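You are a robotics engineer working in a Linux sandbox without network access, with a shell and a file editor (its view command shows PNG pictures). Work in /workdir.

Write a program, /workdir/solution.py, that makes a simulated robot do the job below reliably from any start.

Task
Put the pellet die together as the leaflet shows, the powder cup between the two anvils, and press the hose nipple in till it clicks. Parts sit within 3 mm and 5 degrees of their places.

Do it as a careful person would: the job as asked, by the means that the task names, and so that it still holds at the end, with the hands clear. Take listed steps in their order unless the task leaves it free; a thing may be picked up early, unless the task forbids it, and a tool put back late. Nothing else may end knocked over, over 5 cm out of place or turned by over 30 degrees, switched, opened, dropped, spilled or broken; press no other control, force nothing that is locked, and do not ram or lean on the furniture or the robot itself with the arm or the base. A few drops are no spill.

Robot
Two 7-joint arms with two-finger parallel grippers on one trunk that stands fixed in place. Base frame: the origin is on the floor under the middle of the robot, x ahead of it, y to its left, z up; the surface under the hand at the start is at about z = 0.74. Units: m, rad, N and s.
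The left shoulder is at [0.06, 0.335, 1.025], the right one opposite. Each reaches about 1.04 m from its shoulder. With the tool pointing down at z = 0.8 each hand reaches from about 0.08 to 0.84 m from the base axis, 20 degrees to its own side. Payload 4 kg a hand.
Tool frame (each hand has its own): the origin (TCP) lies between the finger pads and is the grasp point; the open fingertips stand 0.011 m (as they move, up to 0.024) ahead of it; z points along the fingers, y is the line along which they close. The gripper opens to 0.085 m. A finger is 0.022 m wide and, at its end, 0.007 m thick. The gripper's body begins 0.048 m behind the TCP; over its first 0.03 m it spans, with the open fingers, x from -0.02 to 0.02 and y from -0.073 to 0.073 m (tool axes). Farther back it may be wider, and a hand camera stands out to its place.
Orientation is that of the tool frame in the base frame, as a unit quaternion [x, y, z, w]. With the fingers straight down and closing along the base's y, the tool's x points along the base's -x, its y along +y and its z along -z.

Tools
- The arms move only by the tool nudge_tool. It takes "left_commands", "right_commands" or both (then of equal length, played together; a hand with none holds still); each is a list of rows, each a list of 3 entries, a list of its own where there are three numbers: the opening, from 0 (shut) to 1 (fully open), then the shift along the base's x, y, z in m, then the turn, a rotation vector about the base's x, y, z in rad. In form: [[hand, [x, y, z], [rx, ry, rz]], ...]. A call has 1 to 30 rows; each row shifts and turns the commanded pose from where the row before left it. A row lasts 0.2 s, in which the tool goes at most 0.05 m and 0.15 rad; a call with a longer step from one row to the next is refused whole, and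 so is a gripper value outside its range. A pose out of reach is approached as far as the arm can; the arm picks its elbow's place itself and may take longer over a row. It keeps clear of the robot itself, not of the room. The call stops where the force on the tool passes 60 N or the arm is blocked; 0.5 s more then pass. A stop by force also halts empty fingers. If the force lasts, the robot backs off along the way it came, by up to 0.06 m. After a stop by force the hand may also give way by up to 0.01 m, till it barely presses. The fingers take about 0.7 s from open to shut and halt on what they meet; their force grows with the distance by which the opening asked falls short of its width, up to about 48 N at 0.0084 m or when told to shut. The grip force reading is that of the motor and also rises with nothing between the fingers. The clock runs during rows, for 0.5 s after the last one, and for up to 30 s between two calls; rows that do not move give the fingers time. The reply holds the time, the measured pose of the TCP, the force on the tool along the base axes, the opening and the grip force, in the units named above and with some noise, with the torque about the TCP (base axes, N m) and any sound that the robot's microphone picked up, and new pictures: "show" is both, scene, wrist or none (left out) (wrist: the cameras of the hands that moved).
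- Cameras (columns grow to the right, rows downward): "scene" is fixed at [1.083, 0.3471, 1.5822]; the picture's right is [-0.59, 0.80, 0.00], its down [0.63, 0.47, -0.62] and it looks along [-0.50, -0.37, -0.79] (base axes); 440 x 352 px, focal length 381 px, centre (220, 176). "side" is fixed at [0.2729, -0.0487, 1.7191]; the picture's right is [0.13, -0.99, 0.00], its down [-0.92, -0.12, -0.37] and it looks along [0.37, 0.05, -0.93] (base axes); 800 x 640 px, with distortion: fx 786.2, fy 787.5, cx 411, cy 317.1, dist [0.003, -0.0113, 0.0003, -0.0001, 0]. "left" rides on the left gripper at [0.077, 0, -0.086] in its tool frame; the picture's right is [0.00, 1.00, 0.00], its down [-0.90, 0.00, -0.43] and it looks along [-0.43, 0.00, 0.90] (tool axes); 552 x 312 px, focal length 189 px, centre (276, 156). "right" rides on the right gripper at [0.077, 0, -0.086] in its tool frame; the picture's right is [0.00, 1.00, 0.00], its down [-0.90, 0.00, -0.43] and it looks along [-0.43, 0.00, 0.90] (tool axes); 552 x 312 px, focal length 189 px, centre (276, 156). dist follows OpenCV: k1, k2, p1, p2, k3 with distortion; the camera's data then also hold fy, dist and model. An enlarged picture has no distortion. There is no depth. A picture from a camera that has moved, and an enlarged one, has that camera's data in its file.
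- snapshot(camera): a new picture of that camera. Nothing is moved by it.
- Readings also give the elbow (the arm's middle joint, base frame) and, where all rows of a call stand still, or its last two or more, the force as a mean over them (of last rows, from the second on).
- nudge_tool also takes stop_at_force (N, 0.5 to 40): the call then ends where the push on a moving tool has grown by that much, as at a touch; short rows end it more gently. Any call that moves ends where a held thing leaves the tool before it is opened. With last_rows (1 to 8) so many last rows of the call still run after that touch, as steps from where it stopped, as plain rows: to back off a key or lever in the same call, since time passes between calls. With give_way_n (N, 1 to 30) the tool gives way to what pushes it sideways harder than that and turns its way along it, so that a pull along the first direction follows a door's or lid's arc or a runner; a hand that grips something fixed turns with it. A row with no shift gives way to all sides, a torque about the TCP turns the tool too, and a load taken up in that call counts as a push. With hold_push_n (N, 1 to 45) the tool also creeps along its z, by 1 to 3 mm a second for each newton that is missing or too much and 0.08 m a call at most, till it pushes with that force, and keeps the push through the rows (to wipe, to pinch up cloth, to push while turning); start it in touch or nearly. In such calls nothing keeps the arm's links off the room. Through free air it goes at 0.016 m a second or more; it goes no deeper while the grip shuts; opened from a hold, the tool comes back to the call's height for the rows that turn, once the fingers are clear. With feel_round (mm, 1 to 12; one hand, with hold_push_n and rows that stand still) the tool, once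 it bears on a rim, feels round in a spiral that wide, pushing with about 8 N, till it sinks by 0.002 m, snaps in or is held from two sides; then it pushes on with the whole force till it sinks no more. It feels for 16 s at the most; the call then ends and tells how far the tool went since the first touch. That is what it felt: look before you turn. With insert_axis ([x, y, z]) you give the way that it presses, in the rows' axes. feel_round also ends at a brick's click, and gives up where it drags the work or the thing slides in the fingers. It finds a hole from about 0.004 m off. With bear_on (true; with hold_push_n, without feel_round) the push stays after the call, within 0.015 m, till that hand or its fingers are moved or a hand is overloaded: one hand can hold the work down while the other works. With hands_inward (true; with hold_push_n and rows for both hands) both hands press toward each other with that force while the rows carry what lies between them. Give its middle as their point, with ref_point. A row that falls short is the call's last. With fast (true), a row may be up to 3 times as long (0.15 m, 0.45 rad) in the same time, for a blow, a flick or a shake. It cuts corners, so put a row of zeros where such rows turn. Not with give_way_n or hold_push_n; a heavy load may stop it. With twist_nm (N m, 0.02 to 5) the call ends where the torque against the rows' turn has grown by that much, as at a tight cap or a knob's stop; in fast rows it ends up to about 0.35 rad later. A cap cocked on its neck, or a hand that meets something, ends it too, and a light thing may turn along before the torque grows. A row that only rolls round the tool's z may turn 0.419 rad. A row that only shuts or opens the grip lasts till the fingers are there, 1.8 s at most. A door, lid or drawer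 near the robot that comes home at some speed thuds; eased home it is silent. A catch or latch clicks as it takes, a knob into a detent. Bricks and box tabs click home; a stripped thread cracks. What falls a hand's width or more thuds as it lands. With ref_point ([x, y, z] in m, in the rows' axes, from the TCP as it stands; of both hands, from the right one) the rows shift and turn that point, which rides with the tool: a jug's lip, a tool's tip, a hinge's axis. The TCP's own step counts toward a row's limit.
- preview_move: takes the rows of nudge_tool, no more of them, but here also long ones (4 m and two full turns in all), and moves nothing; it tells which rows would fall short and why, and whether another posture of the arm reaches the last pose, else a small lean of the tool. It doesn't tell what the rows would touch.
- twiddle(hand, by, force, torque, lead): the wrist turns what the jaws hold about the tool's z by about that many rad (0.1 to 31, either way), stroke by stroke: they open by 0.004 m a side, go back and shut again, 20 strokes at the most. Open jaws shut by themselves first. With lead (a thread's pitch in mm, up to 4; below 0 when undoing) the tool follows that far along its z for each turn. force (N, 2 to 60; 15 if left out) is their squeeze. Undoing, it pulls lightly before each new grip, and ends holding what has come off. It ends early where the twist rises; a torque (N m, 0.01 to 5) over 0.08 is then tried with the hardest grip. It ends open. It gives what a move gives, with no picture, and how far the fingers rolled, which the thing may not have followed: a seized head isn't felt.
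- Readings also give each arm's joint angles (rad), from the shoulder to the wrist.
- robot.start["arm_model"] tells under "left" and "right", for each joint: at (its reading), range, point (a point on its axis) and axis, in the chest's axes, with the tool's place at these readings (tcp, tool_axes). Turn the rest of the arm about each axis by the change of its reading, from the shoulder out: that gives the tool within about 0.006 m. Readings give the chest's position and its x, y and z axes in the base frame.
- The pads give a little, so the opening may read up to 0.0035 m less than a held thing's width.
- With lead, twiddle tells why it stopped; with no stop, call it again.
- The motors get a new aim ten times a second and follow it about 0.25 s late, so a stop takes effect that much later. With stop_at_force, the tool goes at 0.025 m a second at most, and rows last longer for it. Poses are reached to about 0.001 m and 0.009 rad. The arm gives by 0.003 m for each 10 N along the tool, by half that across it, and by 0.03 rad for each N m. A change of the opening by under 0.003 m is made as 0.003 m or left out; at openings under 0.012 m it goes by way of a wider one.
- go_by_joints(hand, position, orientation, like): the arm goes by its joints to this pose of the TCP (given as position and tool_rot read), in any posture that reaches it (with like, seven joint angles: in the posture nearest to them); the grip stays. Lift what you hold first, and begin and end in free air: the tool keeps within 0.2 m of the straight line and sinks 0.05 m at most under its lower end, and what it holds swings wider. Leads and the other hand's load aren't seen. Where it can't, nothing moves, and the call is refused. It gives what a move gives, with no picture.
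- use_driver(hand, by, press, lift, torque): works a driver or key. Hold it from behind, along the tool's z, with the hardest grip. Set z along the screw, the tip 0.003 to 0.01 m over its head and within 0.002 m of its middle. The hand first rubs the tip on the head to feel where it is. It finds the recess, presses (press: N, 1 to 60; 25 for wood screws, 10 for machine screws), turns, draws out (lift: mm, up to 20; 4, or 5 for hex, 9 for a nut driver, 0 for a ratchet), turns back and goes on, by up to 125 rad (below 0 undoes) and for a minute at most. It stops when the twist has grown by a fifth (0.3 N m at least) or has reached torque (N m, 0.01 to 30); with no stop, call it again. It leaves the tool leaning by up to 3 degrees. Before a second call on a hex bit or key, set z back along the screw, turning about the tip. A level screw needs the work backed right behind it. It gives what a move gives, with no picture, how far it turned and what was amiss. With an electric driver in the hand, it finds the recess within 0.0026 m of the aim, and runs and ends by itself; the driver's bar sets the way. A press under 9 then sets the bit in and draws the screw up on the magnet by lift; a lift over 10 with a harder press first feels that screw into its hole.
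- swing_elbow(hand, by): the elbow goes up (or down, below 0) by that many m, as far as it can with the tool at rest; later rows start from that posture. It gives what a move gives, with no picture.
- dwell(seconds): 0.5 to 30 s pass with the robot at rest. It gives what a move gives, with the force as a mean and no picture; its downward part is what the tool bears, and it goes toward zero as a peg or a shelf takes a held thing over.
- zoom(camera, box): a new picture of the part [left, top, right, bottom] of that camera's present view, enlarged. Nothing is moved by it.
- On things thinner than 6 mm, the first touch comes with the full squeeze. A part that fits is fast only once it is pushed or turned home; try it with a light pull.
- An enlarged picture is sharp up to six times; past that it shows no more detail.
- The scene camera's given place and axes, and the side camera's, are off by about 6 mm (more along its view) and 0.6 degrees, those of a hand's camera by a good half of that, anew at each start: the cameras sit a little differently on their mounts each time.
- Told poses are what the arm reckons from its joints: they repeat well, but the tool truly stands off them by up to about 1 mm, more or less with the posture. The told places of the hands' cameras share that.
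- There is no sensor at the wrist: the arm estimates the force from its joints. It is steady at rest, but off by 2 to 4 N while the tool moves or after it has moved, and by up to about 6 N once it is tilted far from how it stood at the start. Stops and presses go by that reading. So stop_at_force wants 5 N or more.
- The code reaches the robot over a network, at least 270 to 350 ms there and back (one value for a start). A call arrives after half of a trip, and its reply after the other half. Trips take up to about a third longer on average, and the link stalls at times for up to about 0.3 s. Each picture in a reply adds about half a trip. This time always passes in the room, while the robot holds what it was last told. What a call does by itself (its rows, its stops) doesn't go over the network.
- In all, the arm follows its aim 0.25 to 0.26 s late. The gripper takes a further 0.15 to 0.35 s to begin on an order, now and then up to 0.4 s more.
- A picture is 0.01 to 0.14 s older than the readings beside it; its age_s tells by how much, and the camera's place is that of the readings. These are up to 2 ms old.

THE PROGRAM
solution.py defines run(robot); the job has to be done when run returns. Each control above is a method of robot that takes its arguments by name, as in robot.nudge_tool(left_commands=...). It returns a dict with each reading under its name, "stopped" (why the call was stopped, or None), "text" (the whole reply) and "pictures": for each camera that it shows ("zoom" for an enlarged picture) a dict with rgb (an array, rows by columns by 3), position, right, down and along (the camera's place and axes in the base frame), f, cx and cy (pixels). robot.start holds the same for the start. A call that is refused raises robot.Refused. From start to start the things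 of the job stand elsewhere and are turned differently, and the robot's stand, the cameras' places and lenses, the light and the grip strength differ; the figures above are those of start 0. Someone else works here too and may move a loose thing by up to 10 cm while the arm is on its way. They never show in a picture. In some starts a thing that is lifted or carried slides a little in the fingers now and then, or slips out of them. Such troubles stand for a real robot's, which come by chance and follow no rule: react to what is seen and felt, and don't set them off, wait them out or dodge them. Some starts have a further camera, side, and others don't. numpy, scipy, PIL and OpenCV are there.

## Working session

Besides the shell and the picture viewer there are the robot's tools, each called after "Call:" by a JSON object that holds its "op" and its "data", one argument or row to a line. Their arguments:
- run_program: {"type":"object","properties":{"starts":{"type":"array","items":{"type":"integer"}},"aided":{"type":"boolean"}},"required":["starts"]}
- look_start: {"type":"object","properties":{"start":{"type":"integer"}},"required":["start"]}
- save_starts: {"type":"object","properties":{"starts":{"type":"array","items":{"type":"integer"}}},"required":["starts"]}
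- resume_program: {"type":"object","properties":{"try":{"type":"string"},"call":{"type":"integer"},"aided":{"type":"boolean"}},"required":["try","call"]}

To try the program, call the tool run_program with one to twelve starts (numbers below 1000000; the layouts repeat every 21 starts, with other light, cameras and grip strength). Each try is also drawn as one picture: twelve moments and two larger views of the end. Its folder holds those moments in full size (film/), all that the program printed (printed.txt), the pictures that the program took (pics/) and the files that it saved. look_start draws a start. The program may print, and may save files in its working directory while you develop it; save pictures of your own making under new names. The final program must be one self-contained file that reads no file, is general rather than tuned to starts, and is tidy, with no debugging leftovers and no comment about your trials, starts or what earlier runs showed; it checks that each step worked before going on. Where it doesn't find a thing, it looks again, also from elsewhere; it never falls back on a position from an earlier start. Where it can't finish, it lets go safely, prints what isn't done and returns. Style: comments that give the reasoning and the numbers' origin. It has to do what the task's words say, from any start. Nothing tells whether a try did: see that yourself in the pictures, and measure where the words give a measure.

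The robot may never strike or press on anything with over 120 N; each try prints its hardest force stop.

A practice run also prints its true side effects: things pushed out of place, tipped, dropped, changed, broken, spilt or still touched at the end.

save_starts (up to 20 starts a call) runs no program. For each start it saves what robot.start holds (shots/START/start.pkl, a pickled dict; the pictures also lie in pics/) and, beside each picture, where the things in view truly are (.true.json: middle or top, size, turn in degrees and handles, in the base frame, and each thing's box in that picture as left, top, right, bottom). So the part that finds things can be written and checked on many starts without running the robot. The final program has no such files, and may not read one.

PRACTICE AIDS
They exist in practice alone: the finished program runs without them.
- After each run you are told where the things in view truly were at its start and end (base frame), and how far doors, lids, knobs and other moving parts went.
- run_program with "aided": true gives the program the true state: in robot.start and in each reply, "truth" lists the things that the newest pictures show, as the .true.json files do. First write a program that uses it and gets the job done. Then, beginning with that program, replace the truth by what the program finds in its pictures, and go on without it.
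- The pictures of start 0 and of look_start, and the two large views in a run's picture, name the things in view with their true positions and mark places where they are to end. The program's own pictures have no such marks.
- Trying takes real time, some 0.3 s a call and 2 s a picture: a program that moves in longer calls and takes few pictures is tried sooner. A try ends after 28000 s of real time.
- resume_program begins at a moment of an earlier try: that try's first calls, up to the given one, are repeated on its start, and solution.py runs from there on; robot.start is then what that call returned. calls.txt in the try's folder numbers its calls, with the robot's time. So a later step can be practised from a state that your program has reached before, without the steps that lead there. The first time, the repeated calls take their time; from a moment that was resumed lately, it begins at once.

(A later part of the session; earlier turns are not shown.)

```bash
cd /workdir && cmp solution.py main.py && wc -l solution.py && ls runs | tail -15 && cat runs/037_start123/printed.txt && ls runs/037_start123
```

```text
1374 solution.py
036_start118
036_start119
036_start120
037_start121
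037_start122
037_start123
037_start124
037_start125
037_start126
037_start127
037_start128
037_start129
037_start130
037_start131
037_start132
Trying again: the sealing collar has slipped out of the fingers.
Trying again: the sealing collar does not go home.
Trying again: the sealing collar does not go home.
Trying again: the sealing collar does not go home.
Trying again: the sealing collar does not go home.
Trying again: the sealing collar does not go home.
Trying again: the sealing collar does not go home.
Trying again: the sealing collar does not go home.
calls.txt
film
film.png
pics
printed.txt
solution.py
```

```bash
cd /workdir && sed -n 1,480p solution.py
```

```text
"""Put the pellet die together in the order of its leaflet.

The nipple is pressed into the port of the base till it clicks. Then the seal and the sleeve go over the boss, an anvil,
the powder cup, the other anvil and the plunger into the sleeve, and the collar over the plunger.

The fits have about 0.25 mm of play a side and chamfers of 1 to 1.6 mm, while the fixed cameras are some 6 mm off, so
only the hand cameras are used. Every part is round: its circles, fitted to the edges in an enlarged picture, give its
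place and its lean. A held part and its seat are measured by the same camera, so that most of the camera's error
cancels. Each step is checked by sight, the nipple also by ear. A part that was moved or has slipped is sought again,
stood up if it has fallen over, and fitted anew.

Lengths are in m, forces in N and angles in rad, unless degrees are named. "The data sheet" is the robot's description.
"""
import re
from dataclasses import dataclass, replace
from itertools import islice, product

import cv2
import numpy as np
from scipy.spatial.transform import Rotation

UP = np.array([0.0, 0.0, 1.0])
STILL = [0.0, 0.0, 0.0]
QUARTER = np.pi / 2
TABLE = 0.74  # height of the table top, from the data sheet
FULL_OPENING = 0.085  # of the jaws, from the data sheet
WRIST = 0.3095  # from the wrist joint to the TCP, by the arm model
BOARD = 0.006  # thickness of the boards that the parts are laid out on


# ---------------------------------------------------------------- the parts

@dataclass(frozen=True)
class Grip:
    """How a standing part is taken."""
    width: float  # what lies between the pads
    depth: float  # how far the fingertips reach below its top
    squeeze: float  # the opening asked falls short of the width by this; 0.0084 gives the full 48 N
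    aside: float = 0.0  # from the part's axis to the middle of the jaws
    give: float = 0.0016  # the opening may read this much under the width while the part is held
    room: float = 0.012  # the jaws come down this much wider than the part


@dataclass(frozen=True)
class Kind:
    """A round part, as a camera sees it."""
    name: str
    radius: float
    height: float
    rings: tuple  # (radius, depth under the top) of the circles that show from above, the outermost first
    colour: str  # of the top ...
    face: float  # ... at this radius
    grip: Grip = None
    shape: tuple = ()  # the (radius, depth) ends of each stretch of the flank, where that is not a plain cylinder

    @property
    def size(self):
        return np.hypot(self.radius, self.height / 2)

    @property
    def flanks(self):
        chamfer = self.rings[0][1]
        return self.shape or (((self.radius, chamfer), (self.radius, self.height - chamfer)),)


# The sizes are the parts' own, as measured in enlarged pictures. The boss and the port both belong to the die base and
# count from the table, so the port's height is that of the base plate. Tall parts are held by their upper 25 mm, flat
# ones as low as the table allows. The thin cup gets the lightest squeeze, the heavy sleeve and plunger the full one.
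BOSS = Kind("die base", 0.016, 0.036, ((0.01455, 0), (0.016, 0.0015)), "grey", 0.008)
PORT = Kind("hose port", 0.01, 0.022, ((0.01, 0), (0.00525, 0)), "any", 0.0078)
NIPPLE = Kind("hose nipple", 0.008, 0.041, ((0.008, 0.015), (0.00355, 0), (0.00195, 0)), "brass", 0.0055,
              Grip(0.016, 0.026, 0.016),
              shape=(((0.00355, 0), (0.0047, 0.006)), ((0.004, 0.006), (0.0047, 0.011)),
                     ((0.008, 0.015), (0.008, 0.031)), ((0.004, 0.031), (0.004, 0.0405))))
# The rubber seal would squash if gripped across, so it is taken by its wall. The flat finger in its hole bears on its
# edges, which makes the 9.6 mm wall 12.5 mm wide to the jaws.
SEAL = Kind("base seal", 0.026, 0.005, ((0.026, 0), (0.0174, 0), (0.0164, 0.001)), "grey", 0.0215,
            Grip(0.0125, 0.0055, 0.0125, aside=0.01975, give=0.005))
SLEEVE = Kind("die sleeve", 0.026, 0.058, ((0.026, 0), (0.01785, 0), (0.01625, 0.0016)), "grey", 0.022,
              Grip(0.052, 0.025, 0.012))
ANVIL = Kind("die anvil", 0.016, 0.014, ((0.016, 0.001), (0.015, 0)), "grey", 0.008, Grip(0.032, 0.0072, 0.006))
CUP = Kind("powder cup", 0.016, 0.012, ((0.016, 0), (0.0151, 0)), "red", 0.008, Grip(0.032, 0.0064, 0.0035))
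PLUNGER = Kind("die plunger", 0.016, 0.05, ((0.016, 0.0012), (0.0148, 0)), "grey", 0.008, Grip(0.032, 0.025, 0.012))
COLLAR = Kind("sealing collar", 0.023, 0.01, ((0.023, 0), (0.01735, 0), (0.0163, 0.001)), "red", 0.02,
              Grip(0.046, 0.0075, 0.005))
REST = Kind("seal rest", 0.002, 0.0075, (), "blue", 0.0)  # a short piece of one of the two bars under the seal
# The order of the search: most parts have a 32 mm circle, so the plain anvil comes after those with more to show.
PARTS = (SLEEVE, SEAL, COLLAR, CUP, NIPPLE, PLUNGER, ANVIL)


@dataclass(frozen=True)
class Place:
    """Where a part sits in the finished die."""
    kind: Kind
    level: float  # of its top over the base plate: the heights of the stack added up
    guide: "Place" = None  # what it goes into or over


ON_BOSS, ON_PORT = Place(BOSS, 0.014), Place(PORT, 0.0)
NIPPLE_STEP = Place(NIPPLE, 0.031, ON_PORT)
SLEEVE_STEP = Place(SLEEVE, 0.063, ON_BOSS)
PLUNGER_STEP = Place(PLUNGER, 0.104, SLEEVE_STEP)
# Panels 2 to 9 of the leaflet; panel 1 is the bare base.
STEPS = [NIPPLE_STEP, Place(SEAL, 0.005, ON_BOSS), SLEEVE_STEP,
         Place(ANVIL, 0.028, SLEEVE_STEP), Place(CUP, 0.040, SLEEVE_STEP), Place(ANVIL, 0.054, SLEEVE_STEP),
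         PLUNGER_STEP, Place(COLLAR, 0.073, PLUNGER_STEP)]
PORT_OFFSET = 0.051  # from the middle of the boss to that of the port

# Rounds of pushes, with a look after each round. Push fits take 5 to 45 N, so the force rises by steps to no more than
# is needed. The other parts slide home by their weight and need a nudge only if they hang askew.
PUSH_FITS = {NIPPLE: ((18, 24, 30, 36, 42), (36, 42, 45)), SEAL: ((15, 25, 30), (25, 35, 40), (35, 42))}
NUDGES = ((8,), (15,))


@dataclass(eq=False)
class Thing:
    """A part at a place: the middle of its top face, and its axis from the foot to the top."""
    kind: Kind
    top: np.ndarray
    axis: np.ndarray
    support: float = 0.0  # the share of its outline that lay on edges in the picture

    @property
    def foot(self):
        return self.top - self.axis * self.kind.height

    @property
    def middle(self):
        return self.top - self.axis * self.kind.height / 2

    @property
    def bottom(self):
        """The height of its lowest point."""
        return self.middle[2] - self.extent(UP) / 2

    @property
    def lean(self):
        """Degrees off upright."""
        return np.degrees(np.arccos(np.clip(self.axis[2], -1, 1)))

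    @property
    def fallen(self):
        """Lying or upside down. A part with one side on a board's edge leans less than this and still stands."""
        return self.lean > 25

    @property
    def lying(self):
        return 25 < self.lean < 155

    def extent(self, direction):
        along = min(abs(self.axis @ direction), 1.0)
        return 2 * self.kind.radius * np.sqrt(1 - along ** 2) + self.kind.height * along

    def flipped(self):
        return replace(self, top=self.foot, axis=-self.axis)

    def raised(self, height):
        return replace(self, top=self.top + height * UP)


class Trouble(Exception):
    """A step did not go as it should; it can be tried again."""


class NotFound(Trouble):
    """A search from all sides found nothing."""


# ---------------------------------------------------------------- geometry

@dataclass(frozen=True)
class Pose:
    position: np.ndarray
    rotation: Rotation

    def apply(self, points):
        return self.position + self.rotation.apply(points)

    def inverse(self):
        back = self.rotation.inv()
        return Pose(-back.apply(self.position), back)

    def carry(self, thing):
        return replace(thing, top=self.apply(thing.top), axis=self.rotation.apply(thing.axis))

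    def shifted(self, shift):
        return Pose(self.position + shift, self.rotation)

    def toward(self, other, share):
        turn = (other.rotation * self.rotation.inv()).as_rotvec()
        return Pose(self.position + share * (other.position - self.position),
                    Rotation.from_rotvec(share * turn) * self.rotation)

    @property
    def forward(self):
        """The level direction in which a tool's camera stands out."""
        return unit(self.rotation.apply([1.0, 0, 0]) * [1, 1, 0])

    @property
    def heading(self):
        return np.arctan2(self.forward[1], self.forward[0])


def unit(vector):
    vector = np.asarray(vector, float)
    return vector / np.linalg.norm(vector, axis=-1, keepdims=True)


def apart(a, b):
    """The distance as seen from above."""
    return np.linalg.norm(a[..., :2] - b[..., :2], axis=-1)


def in_work_area(point):
    """Between the table's near edge and the leaflet, whose printed parts must not be taken for real ones."""
    return 0.3 < point[0] < 0.9


def swing(a, b):
    """The shortest turn from direction a to direction b."""
    cross = np.cross(a, b)
    sine = np.linalg.norm(cross)
    return Rotation.from_rotvec(cross * np.arctan2(sine, a @ b) / max(sine, 1e-12))


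def attitude(heading, tilt):
    """Fingers down and swung toward the heading by the tilt, with the camera ahead of them and the jaws level.

    The camera looks back at the fingers by 25 degrees, so at that tilt it looks straight down.
    """
    return Rotation.from_euler("ZYX", [heading, -tilt, np.pi])


def fingertip(opening):
    """How far the tips stand ahead of the TCP. They swing on links, from the data sheet's 0.011 open to 0.024 shut."""
    return 0.011 + np.sqrt(0.0575 ** 2 - (opening / 2 - 0.0057) ** 2) - 0.044


def circle(count):
    angle = np.arange(count) * 2 * np.pi / count
    return np.stack([np.cos(angle), np.sin(angle), 0 * angle], 1)


def either_way(reach, step):
    return np.arange(-round(reach / step), round(reach / step) + 1) * step


def square(reach, step):
    """All shifts on a square grid, shaped to be added to a list of points."""
    return np.stack(np.meshgrid(*[either_way(reach, step)] * 2), -1).reshape(-1, 1, 2)


def best_first(scored):
    return [thing for _, thing in sorted(scored, key=lambda pair: -pair[0])]


# ---------------------------------------------------------------- measuring in pictures

# A hand camera by the data sheet: its picture size, and its place and axes (right, down, along) in the tool frame.
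FRAME = np.array([552, 312])
PITCH = np.radians(25.48)
MOUNT = Pose(np.array([0.0768, 0, -0.0862]), Rotation.from_matrix(
    np.array([[0, 1, 0], [-np.cos(PITCH), 0, -np.sin(PITCH)], [-np.sin(PITCH), 0, np.cos(PITCH)]]).T))

# Supports of a fit. An outline in the wrong place still meets some edges, with up to about half of its length; a part
# in plain view has three quarters or more.
POSSIBLE, LIKELY = 0.55, 0.7


def tool_rotation(picture):
    camera = Rotation.from_matrix(np.array([picture["right"], picture["down"], picture["along"]]).T)
    return camera * MOUNT.rotation.inv()


class View:
    """A hand camera's picture. The robot tells the camera's place on the tool as `told`; it truly sits at `mount`."""

    def __init__(self, picture, told, mount, opening):
        rotation = tool_rotation(picture)
        self.tool = Pose(picture["position"] - rotation.apply(told), rotation)
        self.set_mount(mount)
        self.opening = opening
        self.f = picture["f"]
        self.centre = np.array([picture["cx"], picture["cy"]]) - 0.5  # OpenCV counts from the first pixel's middle
        self.image = cv2.GaussianBlur(picture["rgb"].astype(np.float32), (0, 0), 0.8)  # against the camera's noise
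        self.size = np.array(self.image.shape[1::-1])

    def set_mount(self, mount):
        self.position = self.tool.apply(mount.position)
        self.axes = (self.tool.rotation * mount.rotation).as_matrix()

    def project(self, points):
        local = (points - self.position) @ self.axes
        return local[..., :2] / np.maximum(local[..., 2:], 1e-3) * self.f + self.centre

    def pixel(self, point):
        """The length that one pixel covers at this point."""
        return (point - self.position) @ self.axes[:, 2] / self.f

    def nudged(self, point, pixels):
        return point + self.axes[:, :2] @ pixels * self.pixel(point)

    def on_level(self, point, level):
        """Where the line of sight through the point meets this height."""
        ray = point - self.position
        return self.position + ray * (level - self.position[2]) / ray[2]

    def off_sight(self, point, targets):
        """How far the point lies beside the lines of sight to the targets."""
        return np.linalg.norm(np.cross(point - self.position, unit(targets - self.position)), axis=-1)

    def sample(self, pixels):
        grid = pixels.reshape(-1, pixels.shape[-2], 2).astype(np.float32)
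        colours = cv2.remap(self.image, grid, None, cv2.INTER_LINEAR, borderMode=cv2.BORDER_REPLICATE)
        return colours.reshape(pixels.shape[:-1] + (3,))

    def sees(self, points):
        """Which points are in the picture and not behind the gripper."""
        pixels = self.project(points)
        seen = np.all((pixels > 2) & (pixels < self.size - 3), axis=-1)
        turn = self.tool.rotation.as_matrix()
        eye = (self.position - self.tool.position) @ turn
        ray = (points - self.position) @ turn + 1e-9
        half, tip = self.opening / 2, fingertip(self.opening)
        # The body, each fingertip and its links, as boxes in the tool frame a little larger than the data sheet's.
        boxes = [([-0.04, -0.075, -0.15], [0.022, 0.075, -0.048])]
        for side in (-1, 1):
            boxes.append(([-0.012, side * (half - 0.001), -0.05], [0.012, side * (half + 0.009), tip + 0.001]))
            boxes.append(([-0.015, side * (half + 0.002), -0.05], [0.015, side * (half + 0.025), tip - 0.02]))
        for corner, opposite in boxes:
            a, b = (corner - eye) / ray, (opposite - eye) / ray
            enter, leave = np.minimum(a, b).max(-1), np.maximum(a, b).min(-1)
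            seen &= ~((enter < leave) & (enter < 1) & (leave > 0))
        return seen

    def outline(self, points, tangents):
        """The pixels of points on edges, and the edges' normals in the picture."""
        pixels = self.project(points)
        along = unit(self.project(points + 1e-4 * tangents) - pixels)
        return pixels, along[:, ::-1] * [1, -1]

    def edges(self, pixels, normals, reach):
        """How far along each normal the picture has an edge, and how strong it is.

        A near edge is preferred to a strong one, since the two rims of a chamfer lie only a few pixels apart.
        """
        steps = np.arange(-reach - 1, reach + 1.01, 0.5)
        colours = self.sample(pixels[:, None] + steps[:, None] * normals[:, None])
        slope = np.linalg.norm(colours[:, 2:] - colours[:, :-2], axis=2)
        before, middle, after = slope[:, :-2], slope[:, 1:-1], slope[:, 2:]
        steps = steps[2:-2]
        peak = (middle >= before) & (middle >= after)
        best = np.argmax(peak * np.sqrt(middle) * np.exp(-(steps / reach) ** 2), axis=1)
        a, b, c = (part[np.arange(len(best)), best] for part in (before, middle, after))
        vertex = np.clip(0.25 * (a - c) / np.minimum(a - 2 * b + c, -1e-3), -0.25, 0.25)  # of the parabola through them
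        return steps[best] + vertex, b * peak.any(1)


def fit_outline(view, outline, start, spread, expected=None):
    """The parameters x that lay outline(x) on the picture's edges, and which of its points then lie on one.

    Gauss-Newton steps, in which faint and stray edges weigh less and the reach narrows from 4 to 2 pixels. What the
    picture leaves open stays as expected, give or take `spread`.
    """
    x, spread = np.array(start, float), np.array(spread)
    expected = start if expected is None else expected
    for reach in 4, 3, 3, 2, 2:
        pixels, normals = outline(x)
        offset, strength = view.edges(pixels, normals, reach)
        jacobian = np.stack([((outline(x + d)[0] - pixels) * normals).sum(1) / 1e-5
                             for d in np.eye(len(x)) * 1e-5], 1)
        step = np.zeros(len(x))
        for _ in range(5):
            weight = np.minimum(strength / 10, 1) / (1 + ((offset - jacobian @ step) * 5 / reach) ** 2)
            step = np.linalg.solve(jacobian.T @ (jacobian * weight[:, None]) + np.diag(spread ** -2),
                                   jacobian.T @ (weight * offset) + (expected - x) / spread ** 2)
        x += step
    # On an edge: under a pixel from it, and the edge steeper than the noise of about 3 grey levels.
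    return x, (np.abs(offset - jacobian @ step) < 0.8) & (strength > 3)


def fit_mount(view):
    """Where the camera truly sits on the tool, and the fit's support, from the open fingers.

    The camera is about 4 mm and 0.3 degrees off its told place. The end and the rear edge of each pad lie at known
    places in the tool frame, and the dark pads stand out against the table.
    """
    share = np.linspace(0, 1, 24)[:, None]
    points, tangents = [], []
    for y in (-view.opening / 2, view.opening / 2):
        for a, b in np.array([[[-0.006, y, 0.011], [0.005, y, 0.011]], [[-0.011, y, 0.006], [-0.011, y, -0.016]]]):
            points.append(a + share * (b - a))
            tangents.append(0 * share + unit(b - a))
    points, tangents = np.vstack(points), np.vstack(tangents)
    # Of all shifts up to about three times the usual one, begin with that which best parts light from dark.
    shifts = np.mgrid[-10:11, -10:11, -13:14].reshape(3, -1).T * 1e-3
    outward = np.sign(points[:, 1:2]) * [0, 0.0008, 0]
    turn = view.tool.rotation.as_matrix().T
    gap, pad = (view.sample(view.project(view.tool.position + (points + side * outward - shifts[:, None]) @ turn))
                for side in (-1, 1))
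    start = np.r_[shifts[(gap - pad).mean((1, 2)).argmax()], STILL]

    def mount(x):
        return Pose(MOUNT.position + x[:3], Rotation.from_rotvec(x[3:]) * MOUNT.rotation)

    def outline(x):
        view.set_mount(mount(x))
        return view.outline(view.tool.apply(points), view.tool.rotation.apply(tangents))

    x, on_edge = fit_outline(view, outline, start, [0.004] * 6, np.zeros(6))
    return mount(x), on_edge.mean()


def visible_edges(view, thing, count):
    """Points and tangents of the thing's edges, `count` to a circle; None if less than a third is in sight."""
    axis, sight = thing.axis, view.position - thing.top
    out = swing(UP, axis).apply(circle(count))
    facing = unit(sight) @ axis
    # Seen at a slant the circles of the top run together, and seen edge-on they vanish.
    rings = thing.kind.rings[:1 if thing.lying and facing < 0.6 else None] if facing > 0.15 else ()
    edges = [(depth, radius * out, np.cross(axis, out)) for radius, depth in rings]
    sight -= (sight @ axis) * axis
    # A lying part also shows the near side of its other circles, and two lines where the sight grazes each flank.
    for ends in thing.kind.flanks if thing.lying else ():
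        for radius, depth in set(ends) - set(rings):
            near = out[out @ sight > radius][::round(max(0.016 / radius, 1))]
            edges.append((depth, radius * near, np.cross(axis, near)))
        radii, depths = np.linspace(*ends, int(count * (ends[1][1] - ends[0][1]) / 0.08) + 4)[1:-1].T[..., None]
        graze = np.arccos(min(radii.mean() / np.linalg.norm(sight), 1))
        for side in Rotation.from_rotvec([graze * axis, -graze * axis]).apply(unit(sight)):
            edges.append((depths, radii * side, axis + 0 * depths))
    if not edges:
        return None
    points = np.vstack([thing.top - depth * axis + radial for depth, radial, _ in edges])
    seen = view.sees(points)
    return (points[seen], np.vstack([tangent for *_, tangent in edges])[seen]) if seen.mean() > 0.3 else None


def rough_fits(view, guess, sideways, deep):
    """For each distance from the camera, the shift with the most contrast across the outline; the best come first.

    The steps, 0.4 mm sideways and 2 mm in depth, are fine enough not to pass over a chamfer.
    """
    if not (edges := visible_edges(view, guess, 40)):
        return []
    pixels, normals = view.outline(*edges)
    middle, distance = view.project(guess.top), np.linalg.norm(guess.top - view.position)
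    stride = max(0.0004 / view.pixel(guess.top), 1.0)
    shifts = square(sideways / view.pixel(guess.top), stride)
    scored = []
    for further in either_way(deep, 0.002):
        moved = middle + (pixels - middle) * distance / (distance + further) + shifts
        across = view.sample(moved + 0.8 * stride * normals) - view.sample(moved - 0.8 * stride * normals)
        score = ((across ** 2).sum(2) ** 0.25).mean(1)  # the root lets a whole faint circle beat a short strong arc
        ray = view.nudged(guess.top, shifts[score.argmax(), 0]) - view.position
        scored.append((score.max(), replace(guess, top=view.position + ray * (1 + further / distance))))
    return best_first(scored)


def fine_fit(view, start, lean):
    """Shift and lean the thing onto the edges nearest to its outline."""
    if not (edges := visible_edges(view, start, 96)):
        return replace(start, support=0.0)
    across = swing(UP, start.axis).apply(np.eye(3)[:2])

    def motion(x):
        turn = Rotation.from_rotvec(x[3:] @ across)
        return Pose(start.top + x[:3] - turn.apply(start.top), turn)

    def outline(x):
        moved = motion(x)
        return view.outline(moved.apply(edges[0]), moved.rotation.apply(edges[1]))

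    x, on_edge = fit_outline(view, outline, np.zeros(5), [0.005] * 3 + [lean] * 2)
    return replace(motion(x).carry(start), support=on_edge.mean())


def measure(view, guess, sideways=0.005, deep=0.01, lean=0.1, floor=0.0):
    """The thing as it is seen near the guess, or None.
```

```bash
cd /workdir && sed -n 480,930p solution.py
```

```text
    The guess may be off by `sideways`, `deep` (along the sight) and `lean`; nothing reaches below the height `floor`.
    """
    # All parts but the nipple have the same outline at both ends, so the end that faces the camera serves as the top.
    if guess.kind is not NIPPLE and (view.position - guess.middle) @ guess.axis < 0:
        seen = measure(view, guess.flipped(), sideways, deep, lean, floor)
        return seen and seen.flipped()

    def refined(starts):
        fits = [fine_fit(view, start, lean) for start in starts]
        return [fit for fit in fits if fit.support > POSSIBLE and fit.bottom > floor]

    fits = refined([guess] + rough_fits(view, guess, sideways, deep)[:6])
    if lean > 0.05 and all(fit.support < 0.75 for fit in fits):
        # It may be cocked, in the fingers or on an edge: try 7 and 15 degrees to all sides.
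        for slope in np.vstack([0.13 * circle(6), 0.26 * circle(10)]):
            leaning = replace(guess, axis=swing(UP, guess.axis).apply(unit(UP + slope)))
            fits += refined(rough_fits(view, leaning, sideways, deep)[:1])
    return max(fits, key=lambda fit: fit.support, default=None)


def colour_fits(view, thing):
    """Whether the top has its kind's colour. Grey takes in any tint under a sixth of the brightness, as a cast."""
    kind = thing.kind
    face = thing.top - kind.rings[0][1] * thing.axis + kind.face * swing(UP, thing.axis).apply(circle(24))
    red, green, blue = colour = np.median(view.sample(view.project(face)[None])[0], axis=0)
    shares = {"red": red - green, "brass": green - blue, "blue": 0.7 * (blue - red), "grey": 0.17 * (colour.max() + 30)}
    return kind.colour in ("any", max(shares, key=shares.get))


def right_way_up(view, thing):
    """The cup's top is the end with the red powder. The nipple's outline tells its top, and the rest are reversible."""
    facing = unit(view.position - thing.middle) @ thing.axis
    if thing.kind is not CUP or abs(facing) < 0.3:
        return thing
    front = thing if facing > 0 else thing.flipped()
    return front if colour_fits(view, front) else front.flipped()


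# ---------------------------------------------------------------- searching in pictures

def grain(image):
    """Each pixel's edge direction, as a vector at twice its angle, so that dark-light and light-dark edges agree.

    Its length nears 1 from a slope of a few grey levels a pixel on, so that brightness and contrast hardly matter.
    """
    along_rows, along_columns = np.gradient(image, axis=(0, 1))
    field = ((along_rows + 1j * along_columns) ** 2).sum(2)
    field /= np.abs(field) + 4
    return np.dstack([field.real, field.imag])


def crisp_grain(view, blur):
    """The grain without that of soft shadows, spread by `blur` pixels so that a coarse search catches it."""
    return cv2.GaussianBlur(grain(view.image - cv2.GaussianBlur(view.image, (0, 0), 2)), (0, 0), blur)


def agreement(field, pixels, normals):
    """From 1 where the grain runs along an outline to -1 where it runs across."""
    wanted = (normals @ [1j, 1]) ** 2
    found = cv2.remap(field, pixels.astype(np.float32), None, cv2.INTER_NEAREST)
    return found[..., 0] * wanted.real + found[..., 1] * wanted.imag


def level_grid(view, level, pitch):
    """Points at one height, over about what a survey picture covers; sampled there, the picture becomes a plan."""
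    middle = view.on_level(view.position + view.axes @ np.r_[view.size / 2 - view.centre, view.f], level)
    return middle + np.mgrid[-0.24:0.3:pitch, -0.35:0.35:pitch, :1][..., 0].transpose(1, 2, 0)


def peaks(grid, score, least):
    """The grid's points that score best among their neighbours and over `least`, the best first."""
    found = (score == cv2.dilate(score, np.ones((15, 15)))) & (score > least)
    return grid[found][np.argsort(-score[found])]


def candidates(view, kind, level):
    """Where a part may stand with its top at this height: a plan in mm shows its colour and half of its circles."""
    depth = kind.rings[0][1]
    grid = level_grid(view, level - depth, 0.001)
    field = grain(view.sample(view.project(grid)))
    u, v = np.mgrid[-30:31, -30:31]
    pattern = sum(np.exp(2j * np.arctan2(v, u) - (np.hypot(u, v) - 1000 * radius) ** 2)
                  for radius, below in kind.rings if abs(below - depth) < 0.003)
    pattern /= np.abs(pattern).sum()
    score = cv2.filter2D(field[..., 0], -1, pattern.real) + cv2.filter2D(field[..., 1], -1, pattern.imag)
    things = [Thing(kind, point + depth * UP, UP) for point in peaks(grid, score, 0.45)]
    # Far to the side a top shows at too flat an angle to be measured; another station sees it better.
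    return [thing for thing in things if abs(thing.top[1] - view.position[1]) < 0.3
            and view.sees(thing.top[None])[0] and colour_fits(view, thing)]


def blotches(view, kind, known):
    """Where a fallen part may lie: patches of its size that are neither table, nor blue board, nor a known part."""
    grid = level_grid(view, TABLE + kind.radius, 0.002)
    picture, free = view.sample(view.project(grid)), view.sees(grid)
    for other in known:
        for point in other.top, other.middle, other.foot:
            free &= view.off_sight(point, grid) > other.kind.radius + 0.002
    # A patch has to differ from the 8 cm round it and from the table at large; 40 grey levels count in full.
    backgrounds = cv2.medianBlur(picture.astype(np.uint8), 41), np.median(picture[free], axis=0)
    odd = np.min([np.linalg.norm(picture - background, axis=2) for background in backgrounds], axis=0)
    odd = np.minimum(odd / 40, 1) ** 2 * free * (picture[..., 2] < 1.25 * picture[..., 0] + 5)
    score = cv2.GaussianBlur(odd, (0, 0), kind.size / 0.002 / 2.2)
    return [point for point in peaks(grid, score, 0.15)
            if in_work_area(point) and abs(point[1] - view.position[1]) < 0.28]


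def any_pose(view, kind, point):
    """The best fit within 25 mm of the point for a part that lies in any way, on the table, a board or the plate."""
    field = crisp_grain(view, 2.5)
    shifts = square(0.025 / view.pixel(point), 3)
    # A tall part stands or lies; a flat one may also be propped up at any angle. Directions are 8 degrees apart.
    leans = np.radians((0, 90) if kind.height > 2 * kind.radius else (0, 15, 30, 45, 60, 75, 90))
    axes = np.vstack([np.sin(lean) * circle(int(47 * np.sin(lean)) + 1) + np.cos(lean) * UP for lean in leans])
    scored = []
    for floor in TABLE + BOARD / 2, TABLE + PORT.height:
        for axis in axes:
            guess = Thing(kind, point, axis if kind is NIPPLE or axis @ (view.position - point) > 0 else -axis)
            guess.top = view.on_level(point, floor + guess.extent(UP) / 2) + guess.axis * kind.height / 2
            if edges := visible_edges(view, guess, 40):
                pixels, normals = view.outline(*edges)
                score = agreement(field, pixels + shifts, normals).mean(1)
                top = view.on_level(view.nudged(guess.top, shifts[score.argmax(), 0]), guess.top[2])
                scored.append((score.max(), replace(guess, top=top)))
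    fits = [measure(view, start, 0.002, 0.006, 0.2, TABLE - 0.005) for start in best_first(scored)[:5]]
    return max(filter(None, fits), key=lambda fit: fit.support, default=None)


def mottle(view, thing):
    """By how many grey levels the flank of a lying part varies along its length. A real cylinder's hardly does."""
    sight = unit(view.position - thing.middle)
    across = unit(np.cross(thing.axis, sight))
    (radius, first), (_, last) = max(thing.kind.flanks)
    angles, depths = np.meshgrid(np.linspace(-0.7, 0.7, 15), np.linspace(first + 0.002, last - 0.002, 15))
    out = np.sin(angles)[..., None] * across + np.cos(angles)[..., None] * np.cross(across, thing.axis)
    return np.median(view.sample(view.project(thing.top - depths[..., None] * thing.axis + radius * out)).std(0))


def rests_near(view, seal):
    """The seal's two rests, if they are within 45 mm of it, as rows of posts. They are 28 mm long and 39 mm apart."""
    field = crisp_grain(view, 1.5)
    layout = np.array([[x, y, 0] for x in either_way(0.012, 0.003) for y in (-0.0195, 0.0195)])
    sides = np.vstack([layout + [0, y, 0] for y in (-REST.radius, REST.radius)])
    middles = np.r_[seal.top[:2], TABLE + BOARD + REST.height] + square(0.045, 0.001) @ np.eye(2, 3)
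    scored = []
    for angle in range(0, 180, 4):
        turn = Rotation.from_euler("z", angle, degrees=True)
        points = middles + turn.apply(sides)
        normals = view.outline(seal.top + turn.apply(sides), turn.apply([1.0, 0, 0]))[1]
        beside = abs(apart(points, seal.top) - SEAL.face) > 0.006  # the seal's own edges must not count
        score = (agreement(field, view.project(points), normals) * beside).mean(1)
        scored.append((score.max(), middles[score.argmax()] + turn.apply(layout)))
    score, points = max(scored, key=lambda pair: pair[0])
    return [Thing(REST, point, UP) for point in points] if score > 0.3 else []


# ---------------------------------------------------------------- the hands

# Joint angles to work from, for either arm: the elbow up, and the hand rolled so that its camera is ahead of the
# fingers with the last joint still near the middle of its range.
POSTURE = [-0.25, 0.4, -0.7, 1.55, 0.5, 0.95, -0.6]
# From the shoulder to the wrist the straight arm measures 0.735; near that it follows badly.
STRETCH = 0.70


def hand_points(opening):
    """Points on the fingers, their links and the camera, in the tool frame; the sizes follow the data sheet's."""
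    tip, half = fingertip(opening), opening / 2
    points = []
    for back, thick, wide in ((0, 0.007, 0.011), (0.012, 0.008, 0.011), (0.022, 0.013, 0.012), (0.035, 0.018, 0.014),
                              (0.05, 0.03, 0.019), (0.07, 0.036, 0.02), (0.09, 0.036, 0.02)):
        points += [[x, side * (half + y), tip - back] for side in (-1, 1)
                   for x in (-wide, 0, wide) for y in (0, thick / 2, thick)]
    points += [MOUNT.position + [x, y, 0.012] for x in (-0.02, 0.02) for y in (-0.02, 0.02)]
    return np.array(points)


class Hand:
    """One arm with its gripper and its camera."""

    def __init__(self, robot, side, sounds):
        self.robot, self.side, self.sounds = robot, side, sounds
        self.sign = 1 if side == "left" else -1
        shoulder = np.array(robot.start["arm_model"][side]["point"][1])
        self.shoulder = np.array(robot.start["chest position"]) + shoulder @ np.array(robot.start["chest axes"])
        self.read(robot.start)
        picture = robot.start["pictures"][side]
        self.told = tool_rotation(picture).inv().apply(picture["position"] - self.pose.position)
        self.mount = MOUNT
        self.aim = self.pose  # the commanded pose
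        self.asked = FULL_OPENING  # the opening that goes with the next rows
        self.heading, self.tilt = 0.0, PITCH  # the attitude chosen for the work in hand
        self.hold = None  # the Grip in use
        self.held = None  # the Thing in the fingers, in the tool frame

    def read(self, reply):
        self.pose = Pose(np.array(reply[f"{self.side}_position"]), Rotation.from_quat(reply[f"{self.side}_tool_rot"]))
        self.opening = reply[f"{self.side}_opening"]

    # ---- moving

    def send(self, steps, **options):
        """Run (shift, turn) rows and note what was heard; tell why they were stopped, if they were."""
        rows = [[float(np.clip(self.asked / FULL_OPENING, 0, 1)), list(shift), list(turn)] for shift, turn in steps]
        reply = self.robot.nudge_tool(**{f"{self.side}_commands": rows}, **options)
        self.read(reply)
        self.sounds += re.findall(r"\w+", " ".join(re.findall(r"heard:(.*)", reply["text"])))
        if self.held and "left the tool" in (reply["stopped"] or ""):
            self.aim = self.pose
            self.lose()
        return reply["stopped"]

    def move(self, *poses, stride=0.03, **options):
        """Go straight through the poses, in rows well within the limits; tell whether the last one was reached."""
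        steps, last = [], self.aim
        for pose in poses:
            shift = pose.position - last.position
            turn = (pose.rotation * last.rotation.inv()).as_rotvec()
            count = int(max(np.linalg.norm(shift) / stride, np.linalg.norm(turn) / 0.13)) + 1
            steps += [(shift / count, turn / count)] * count
            last = pose
        stopped = any(self.send(steps[first:first + 30], **options) for first in range(0, len(steps), 30))
        arrived = not stopped and np.linalg.norm(self.pose.position - last.position) < 0.003
        # After a stop the robot goes on from its measured pose. Otherwise the arm is up to 1 mm off its aim, and
        # taking in a part of that each time closes the gap without hunting.
        self.aim = last.toward(self.pose, 0.4) if arrived else self.pose
        return arrived

    def settle(self, pose):
        """Come within 0.4 mm sideways, which leaves most of a chamfer for the camera's error."""
        for _ in range(3):
            if apart(self.pose.position, pose.position) > 0.0004:
                self.move(pose)

    def lower(self, pose, force=7):
        """Go down slowly till touch, at a force clear of the reading's 2 to 4 N error; tell how much was left."""
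        self.move(pose, stride=0.003, stop_at_force=force)
        return self.pose.position[2] - pose.position[2]

    def rise(self, height):
        """Go straight up. Fingers that rub along a part may stop the call early, so it is repeated."""
        goal = self.pose.shifted(height * UP)
        if not any(self.move(goal, stride=0.01) for _ in range(3)):
            raise Trouble(f"the {self.side} hand cannot get up")

    def push(self, force, **options):
        """Press straight down for two seconds."""
        self.send([(STILL, STILL)] * 10, hold_push_n=force, insert_axis=[0, 0, -1], **options)
        self.aim = self.pose

    def take_posture(self, pose):
        self.read(self.robot.go_by_joints(hand=self.side, position=pose.position.tolist(),
                                          orientation=pose.rotation.as_quat().tolist(), like=POSTURE))
        self.aim = self.pose

    def bearing(self, thing):
        """The heading from the shoulder to the thing, which is the easiest one for the wrist."""
        return np.arctan2(*(thing.top - self.shoulder)[1::-1])

    def stretch(self, pose):
        return np.linalg.norm(pose.apply([0, 0, -WRIST]) - self.shoulder)

    # ---- looking

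    def zoom(self, middle, times):
        half = FRAME / 2 / times
        middle = np.clip(middle, half, FRAME - half)
        box = np.clip(np.r_[middle - half, middle + half], 0, np.r_[FRAME, FRAME])
        picture = self.robot.zoom(camera=self.side, box=box.tolist())["pictures"]["zoom"]
        return View(picture, self.told, self.mount, self.opening)

    def zoom_on(self, point, radius):
        """A picture of this radius round the point, enlarged up to the six times to which it stays sharp."""
        local = self.mount.inverse().apply(self.pose.inverse().apply(point))
        scale = self.robot.start["pictures"][self.side]["f"] / local[2]
        return self.zoom(FRAME / 2 + scale * local[:2], np.clip(FRAME[1] / 2 / scale / radius, 1, 6))

    def look(self, thing):
        if thing.fallen:
            return self.zoom_on(thing.middle, thing.kind.size + 0.01)
        return self.zoom_on(thing.top - thing.kind.rings[0][1] / 2 * UP, thing.kind.radius + 0.01)

    def measure(self, guess, **ranges):
        return measure(self.look(guess), guess, **ranges)

    def seek(self, kind, point):
        """A part that lies in any way near the point, or None."""
        view = self.zoom_on(point, kind.size + 0.03)
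        seen = any_pose(view, kind, point)
        if not seen or not view.sees(np.array([seen.top, seen.middle, seen.foot])).all():
            return None
        # With so many poses to choose from, a lying outline fits by chance more easily, most of all a small disc's.
        if seen.lying and (seen.support < 0.72 or kind in (ANVIL, CUP) and mottle(view, seen) > 15):
            return None
        return right_way_up(view, seen)

    def calibrate(self):
        """Find the camera's true mount in the part of its picture that shows both open fingertips."""
        self.mount, support = fit_mount(self.zoom([276, 212], 2.5))
        return support > LIKELY

    # ---- holding

    def grip(self, opening):
        self.asked = opening
        self.send([(STILL, STILL)])

    def close_on(self, thing):
        """Shut the jaws. Any width but the part's means that they missed it or caught something else with it."""
        hold = self.hold
        self.grip(max(hold.width - hold.squeeze, 0))
        if not -hold.give < self.opening - hold.width < 0.0015:
            self.grip(hold.width + hold.room)
            raise Trouble(f"the fingers did not close on the {thing.kind.name} alone")
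        self.held = self.pose.inverse().carry(thing)

    def check_hold(self):
        """Make sure that the part is still there, and see how it sits: it may have slid down or tipped."""
        if self.opening < self.hold.width - self.hold.give:
            self.lose()
        expected = self.pose.carry(self.held)
        if expected.fallen:
            return
        for slide in (0.0, 0.009, 0.018):
            view = self.look(expected.raised(-slide))
            if seen := measure(view, view.tool.carry(self.held).raised(-slide)):
                self.held = view.tool.inverse().carry(seen)
                return

    def lose(self):
        lost, self.held = self.held, None
        raise Trouble(f"the {lost.kind.name} has slipped out of the fingers")

    def let_go(self):
        """Open by no more than 4 mm a side, so as not to shove the neighbours."""
        self.held = None
        self.grip(self.hold.width + 0.008)

    def outline(self):
        """Points on the hand and on what it holds, in the tool frame. The fingers are longest when most shut."""
        points = hand_points(min(self.opening, self.asked))
        if self.held:
            rim = swing(UP, self.held.axis).apply(circle(8)) * self.held.kind.radius
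            points = np.vstack([points, self.held.foot + rim, self.held.top + rim])
        return points


# ---------------------------------------------------------------- grasps

def top_grasp(thing, heading, tilt):
    """The tool's pose and the Grip for a standing part.

    The hand is tilted so that its camera sees the part's top between the fingers. The rear corner of the 22 mm wide
    fingertips is then their lowest point. It goes 5 mm behind the axis, so that the pads cover the line of touch; in
    the seal's hole, it goes where the corner that dips in lies evenly about the axis.
    """
    hold, frame = thing.kind.grip, swing(UP, thing.axis)
    rotation = frame * attitude(heading, tilt)
    back = 0.005 / np.tan(2 * tilt) if hold.aside else 0.005
    corner = thing.top - (frame * Rotation.from_euler("z", heading)).apply([back, -hold.aside, hold.depth])
    return Pose(corner - rotation.apply([-0.011, 0, fingertip(hold.width)]), rotation), hold


def side_grasp(thing, heading, tilt):
    """The same for a fallen part: about its middle, across it or by its ends, whichever is nearer to the heading."""
    hold = replace(thing.kind.grip, width=2 * thing.kind.radius, give=0.015 if thing.kind is SEAL else Grip.give)
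    if thing.lying:
        along = np.arctan2(thing.axis[1], thing.axis[0])
        quarters = round((heading - along) / QUARTER)
        heading, hold = along + quarters * QUARTER, replace(hold, width=thing.kind.height) if quarters % 2 else hold
    rotation = attitude(heading, tilt)
    # The tips pass the middle by half of the room under it, and their low corner stays 2 mm over the table.
    room = thing.extent(UP) / 2 - 0.002
    back = room / 2
    aside = min((room - back * np.cos(tilt)) / np.sin(tilt) - 0.011, 0)
    return Pose(thing.middle - rotation.apply([aside, 0, fingertip(hold.width) - back]), rotation), hold


def grasp(thing, heading, tilt):
    return (side_grasp if thing.fallen else top_grasp)(thing, heading, tilt)


def best_heading(hand, thing, tilt, others, failed=(), room=None):
    """The cost and the heading of the best grasp at this tilt.

    A turn of 1 rad off the easiest heading costs 1. Coming nearer than 8 mm to other things, stretching the arm (here
    or at carrying height) and coming within 45 degrees of a heading that has failed all cost much more.
    """
    bearing = hand.bearing(thing)
    options = []
    for off in np.radians(np.arange(-70, 71, 7)):
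        pose, hold = grasp(thing, bearing + off, tilt)
        off = (pose.heading - bearing + np.pi) % (2 * np.pi) - np.pi if thing.fallen else off
        placed = pose.apply(hand_points(hold.width + (room or hold.room)))
        clear = min([np.maximum(apart(placed, other.top) - other.kind.radius, placed[:, 2] - other.top[2]).min()
                     for other in others], default=1)
        stretch = max(hand.stretch(pose), hand.stretch(pose.shifted((0.88 - pose.position[2]) * UP)))
        cost = off ** 2 + 2 * (max(0.008 - clear, 0) / 0.004) ** 2 + (max(stretch - STRETCH, 0) / 0.01) ** 2
        cost += sum(10 * max(np.cos(pose.heading - heading) - 0.7, 0) for heading in failed)
        if thing.lying and hold.width == thing.kind.height:
            cost += 1.5 + abs(thing.lean - 90) / 5  # the ends are a poorer hold, and none if they slope
        options.append((cost, bearing + off))
    return min(options)


# ---------------------------------------------------------------- the job

# Where the table is surveyed from, as (y, tilt in degrees). A picture covers about 0.6 m from side to side, so the
# first four take in the whole work area; the others see what stood hidden or has rolled aside.
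FAR, NEAR = 25, 8
STATIONS = [(0.25, FAR), (-0.2, FAR), (0.22, NEAR), (-0.22, NEAR),
            (0.05, FAR), (0.42, FAR), (-0.38, FAR), (-0.02, NEAR), (0.42, NEAR), (-0.42, NEAR)]
CLEARANCE = 0.014  # kept over things in passing: a board's thickness or a slide in the fingers, and the arm's lag


def station(y, tilt):
    """A survey pose: the wrist within easy reach, the camera about 0.4 m over the table and short of the leaflet."""
    rotation = attitude(0, np.radians(tilt))
    return Pose(np.array([0.465, y, 1.34]) + rotation.apply([0, 0, WRIST]), rotation)


class Job:
    """What is known about the table, and the work on it. One hand works at a time, while the other is parked."""

    def __init__(self, robot):
        self.sounds = []
        self.hands = [Hand(robot, "left", self.sounds), Hand(robot, "right", self.sounds)]
        self.hand = self.hands[0]
        self.centre = self.port = None  # the middles of the boss and of the port, on the base plate
        self.loose = []  # the Things that were seen and are still to be fitted
        self.done = []  # the steps that were checked
        self.failures = []  # (Thing, heading) of each grasp that came to nothing

    def seat(self, place):
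        """The part as it would sit in this place."""
        return Thing(place.kind, (self.port if place.kind in (PORT, NIPPLE) else self.centre) + place.level * UP, UP)

    @property
    def known(self):
        return self.loose + [self.seat(place) for place in [ON_BOSS] + self.done]

    def obstacles(self):
        """The known parts and the base plate, 130 by 90 mm, which three discs stand for."""
        along = unit(self.port - self.centre)
        plate = [Thing(replace(PORT, radius=0.05), self.centre + reach * along, UP) for reach in (-0.02, 0.01, 0.04)]
        return self.known + plate

    def missing(self, kind):
        """How many parts of this kind are still needed and not yet found."""
        wanted = sum(step.kind is kind for step in STEPS if step not in self.done)
```

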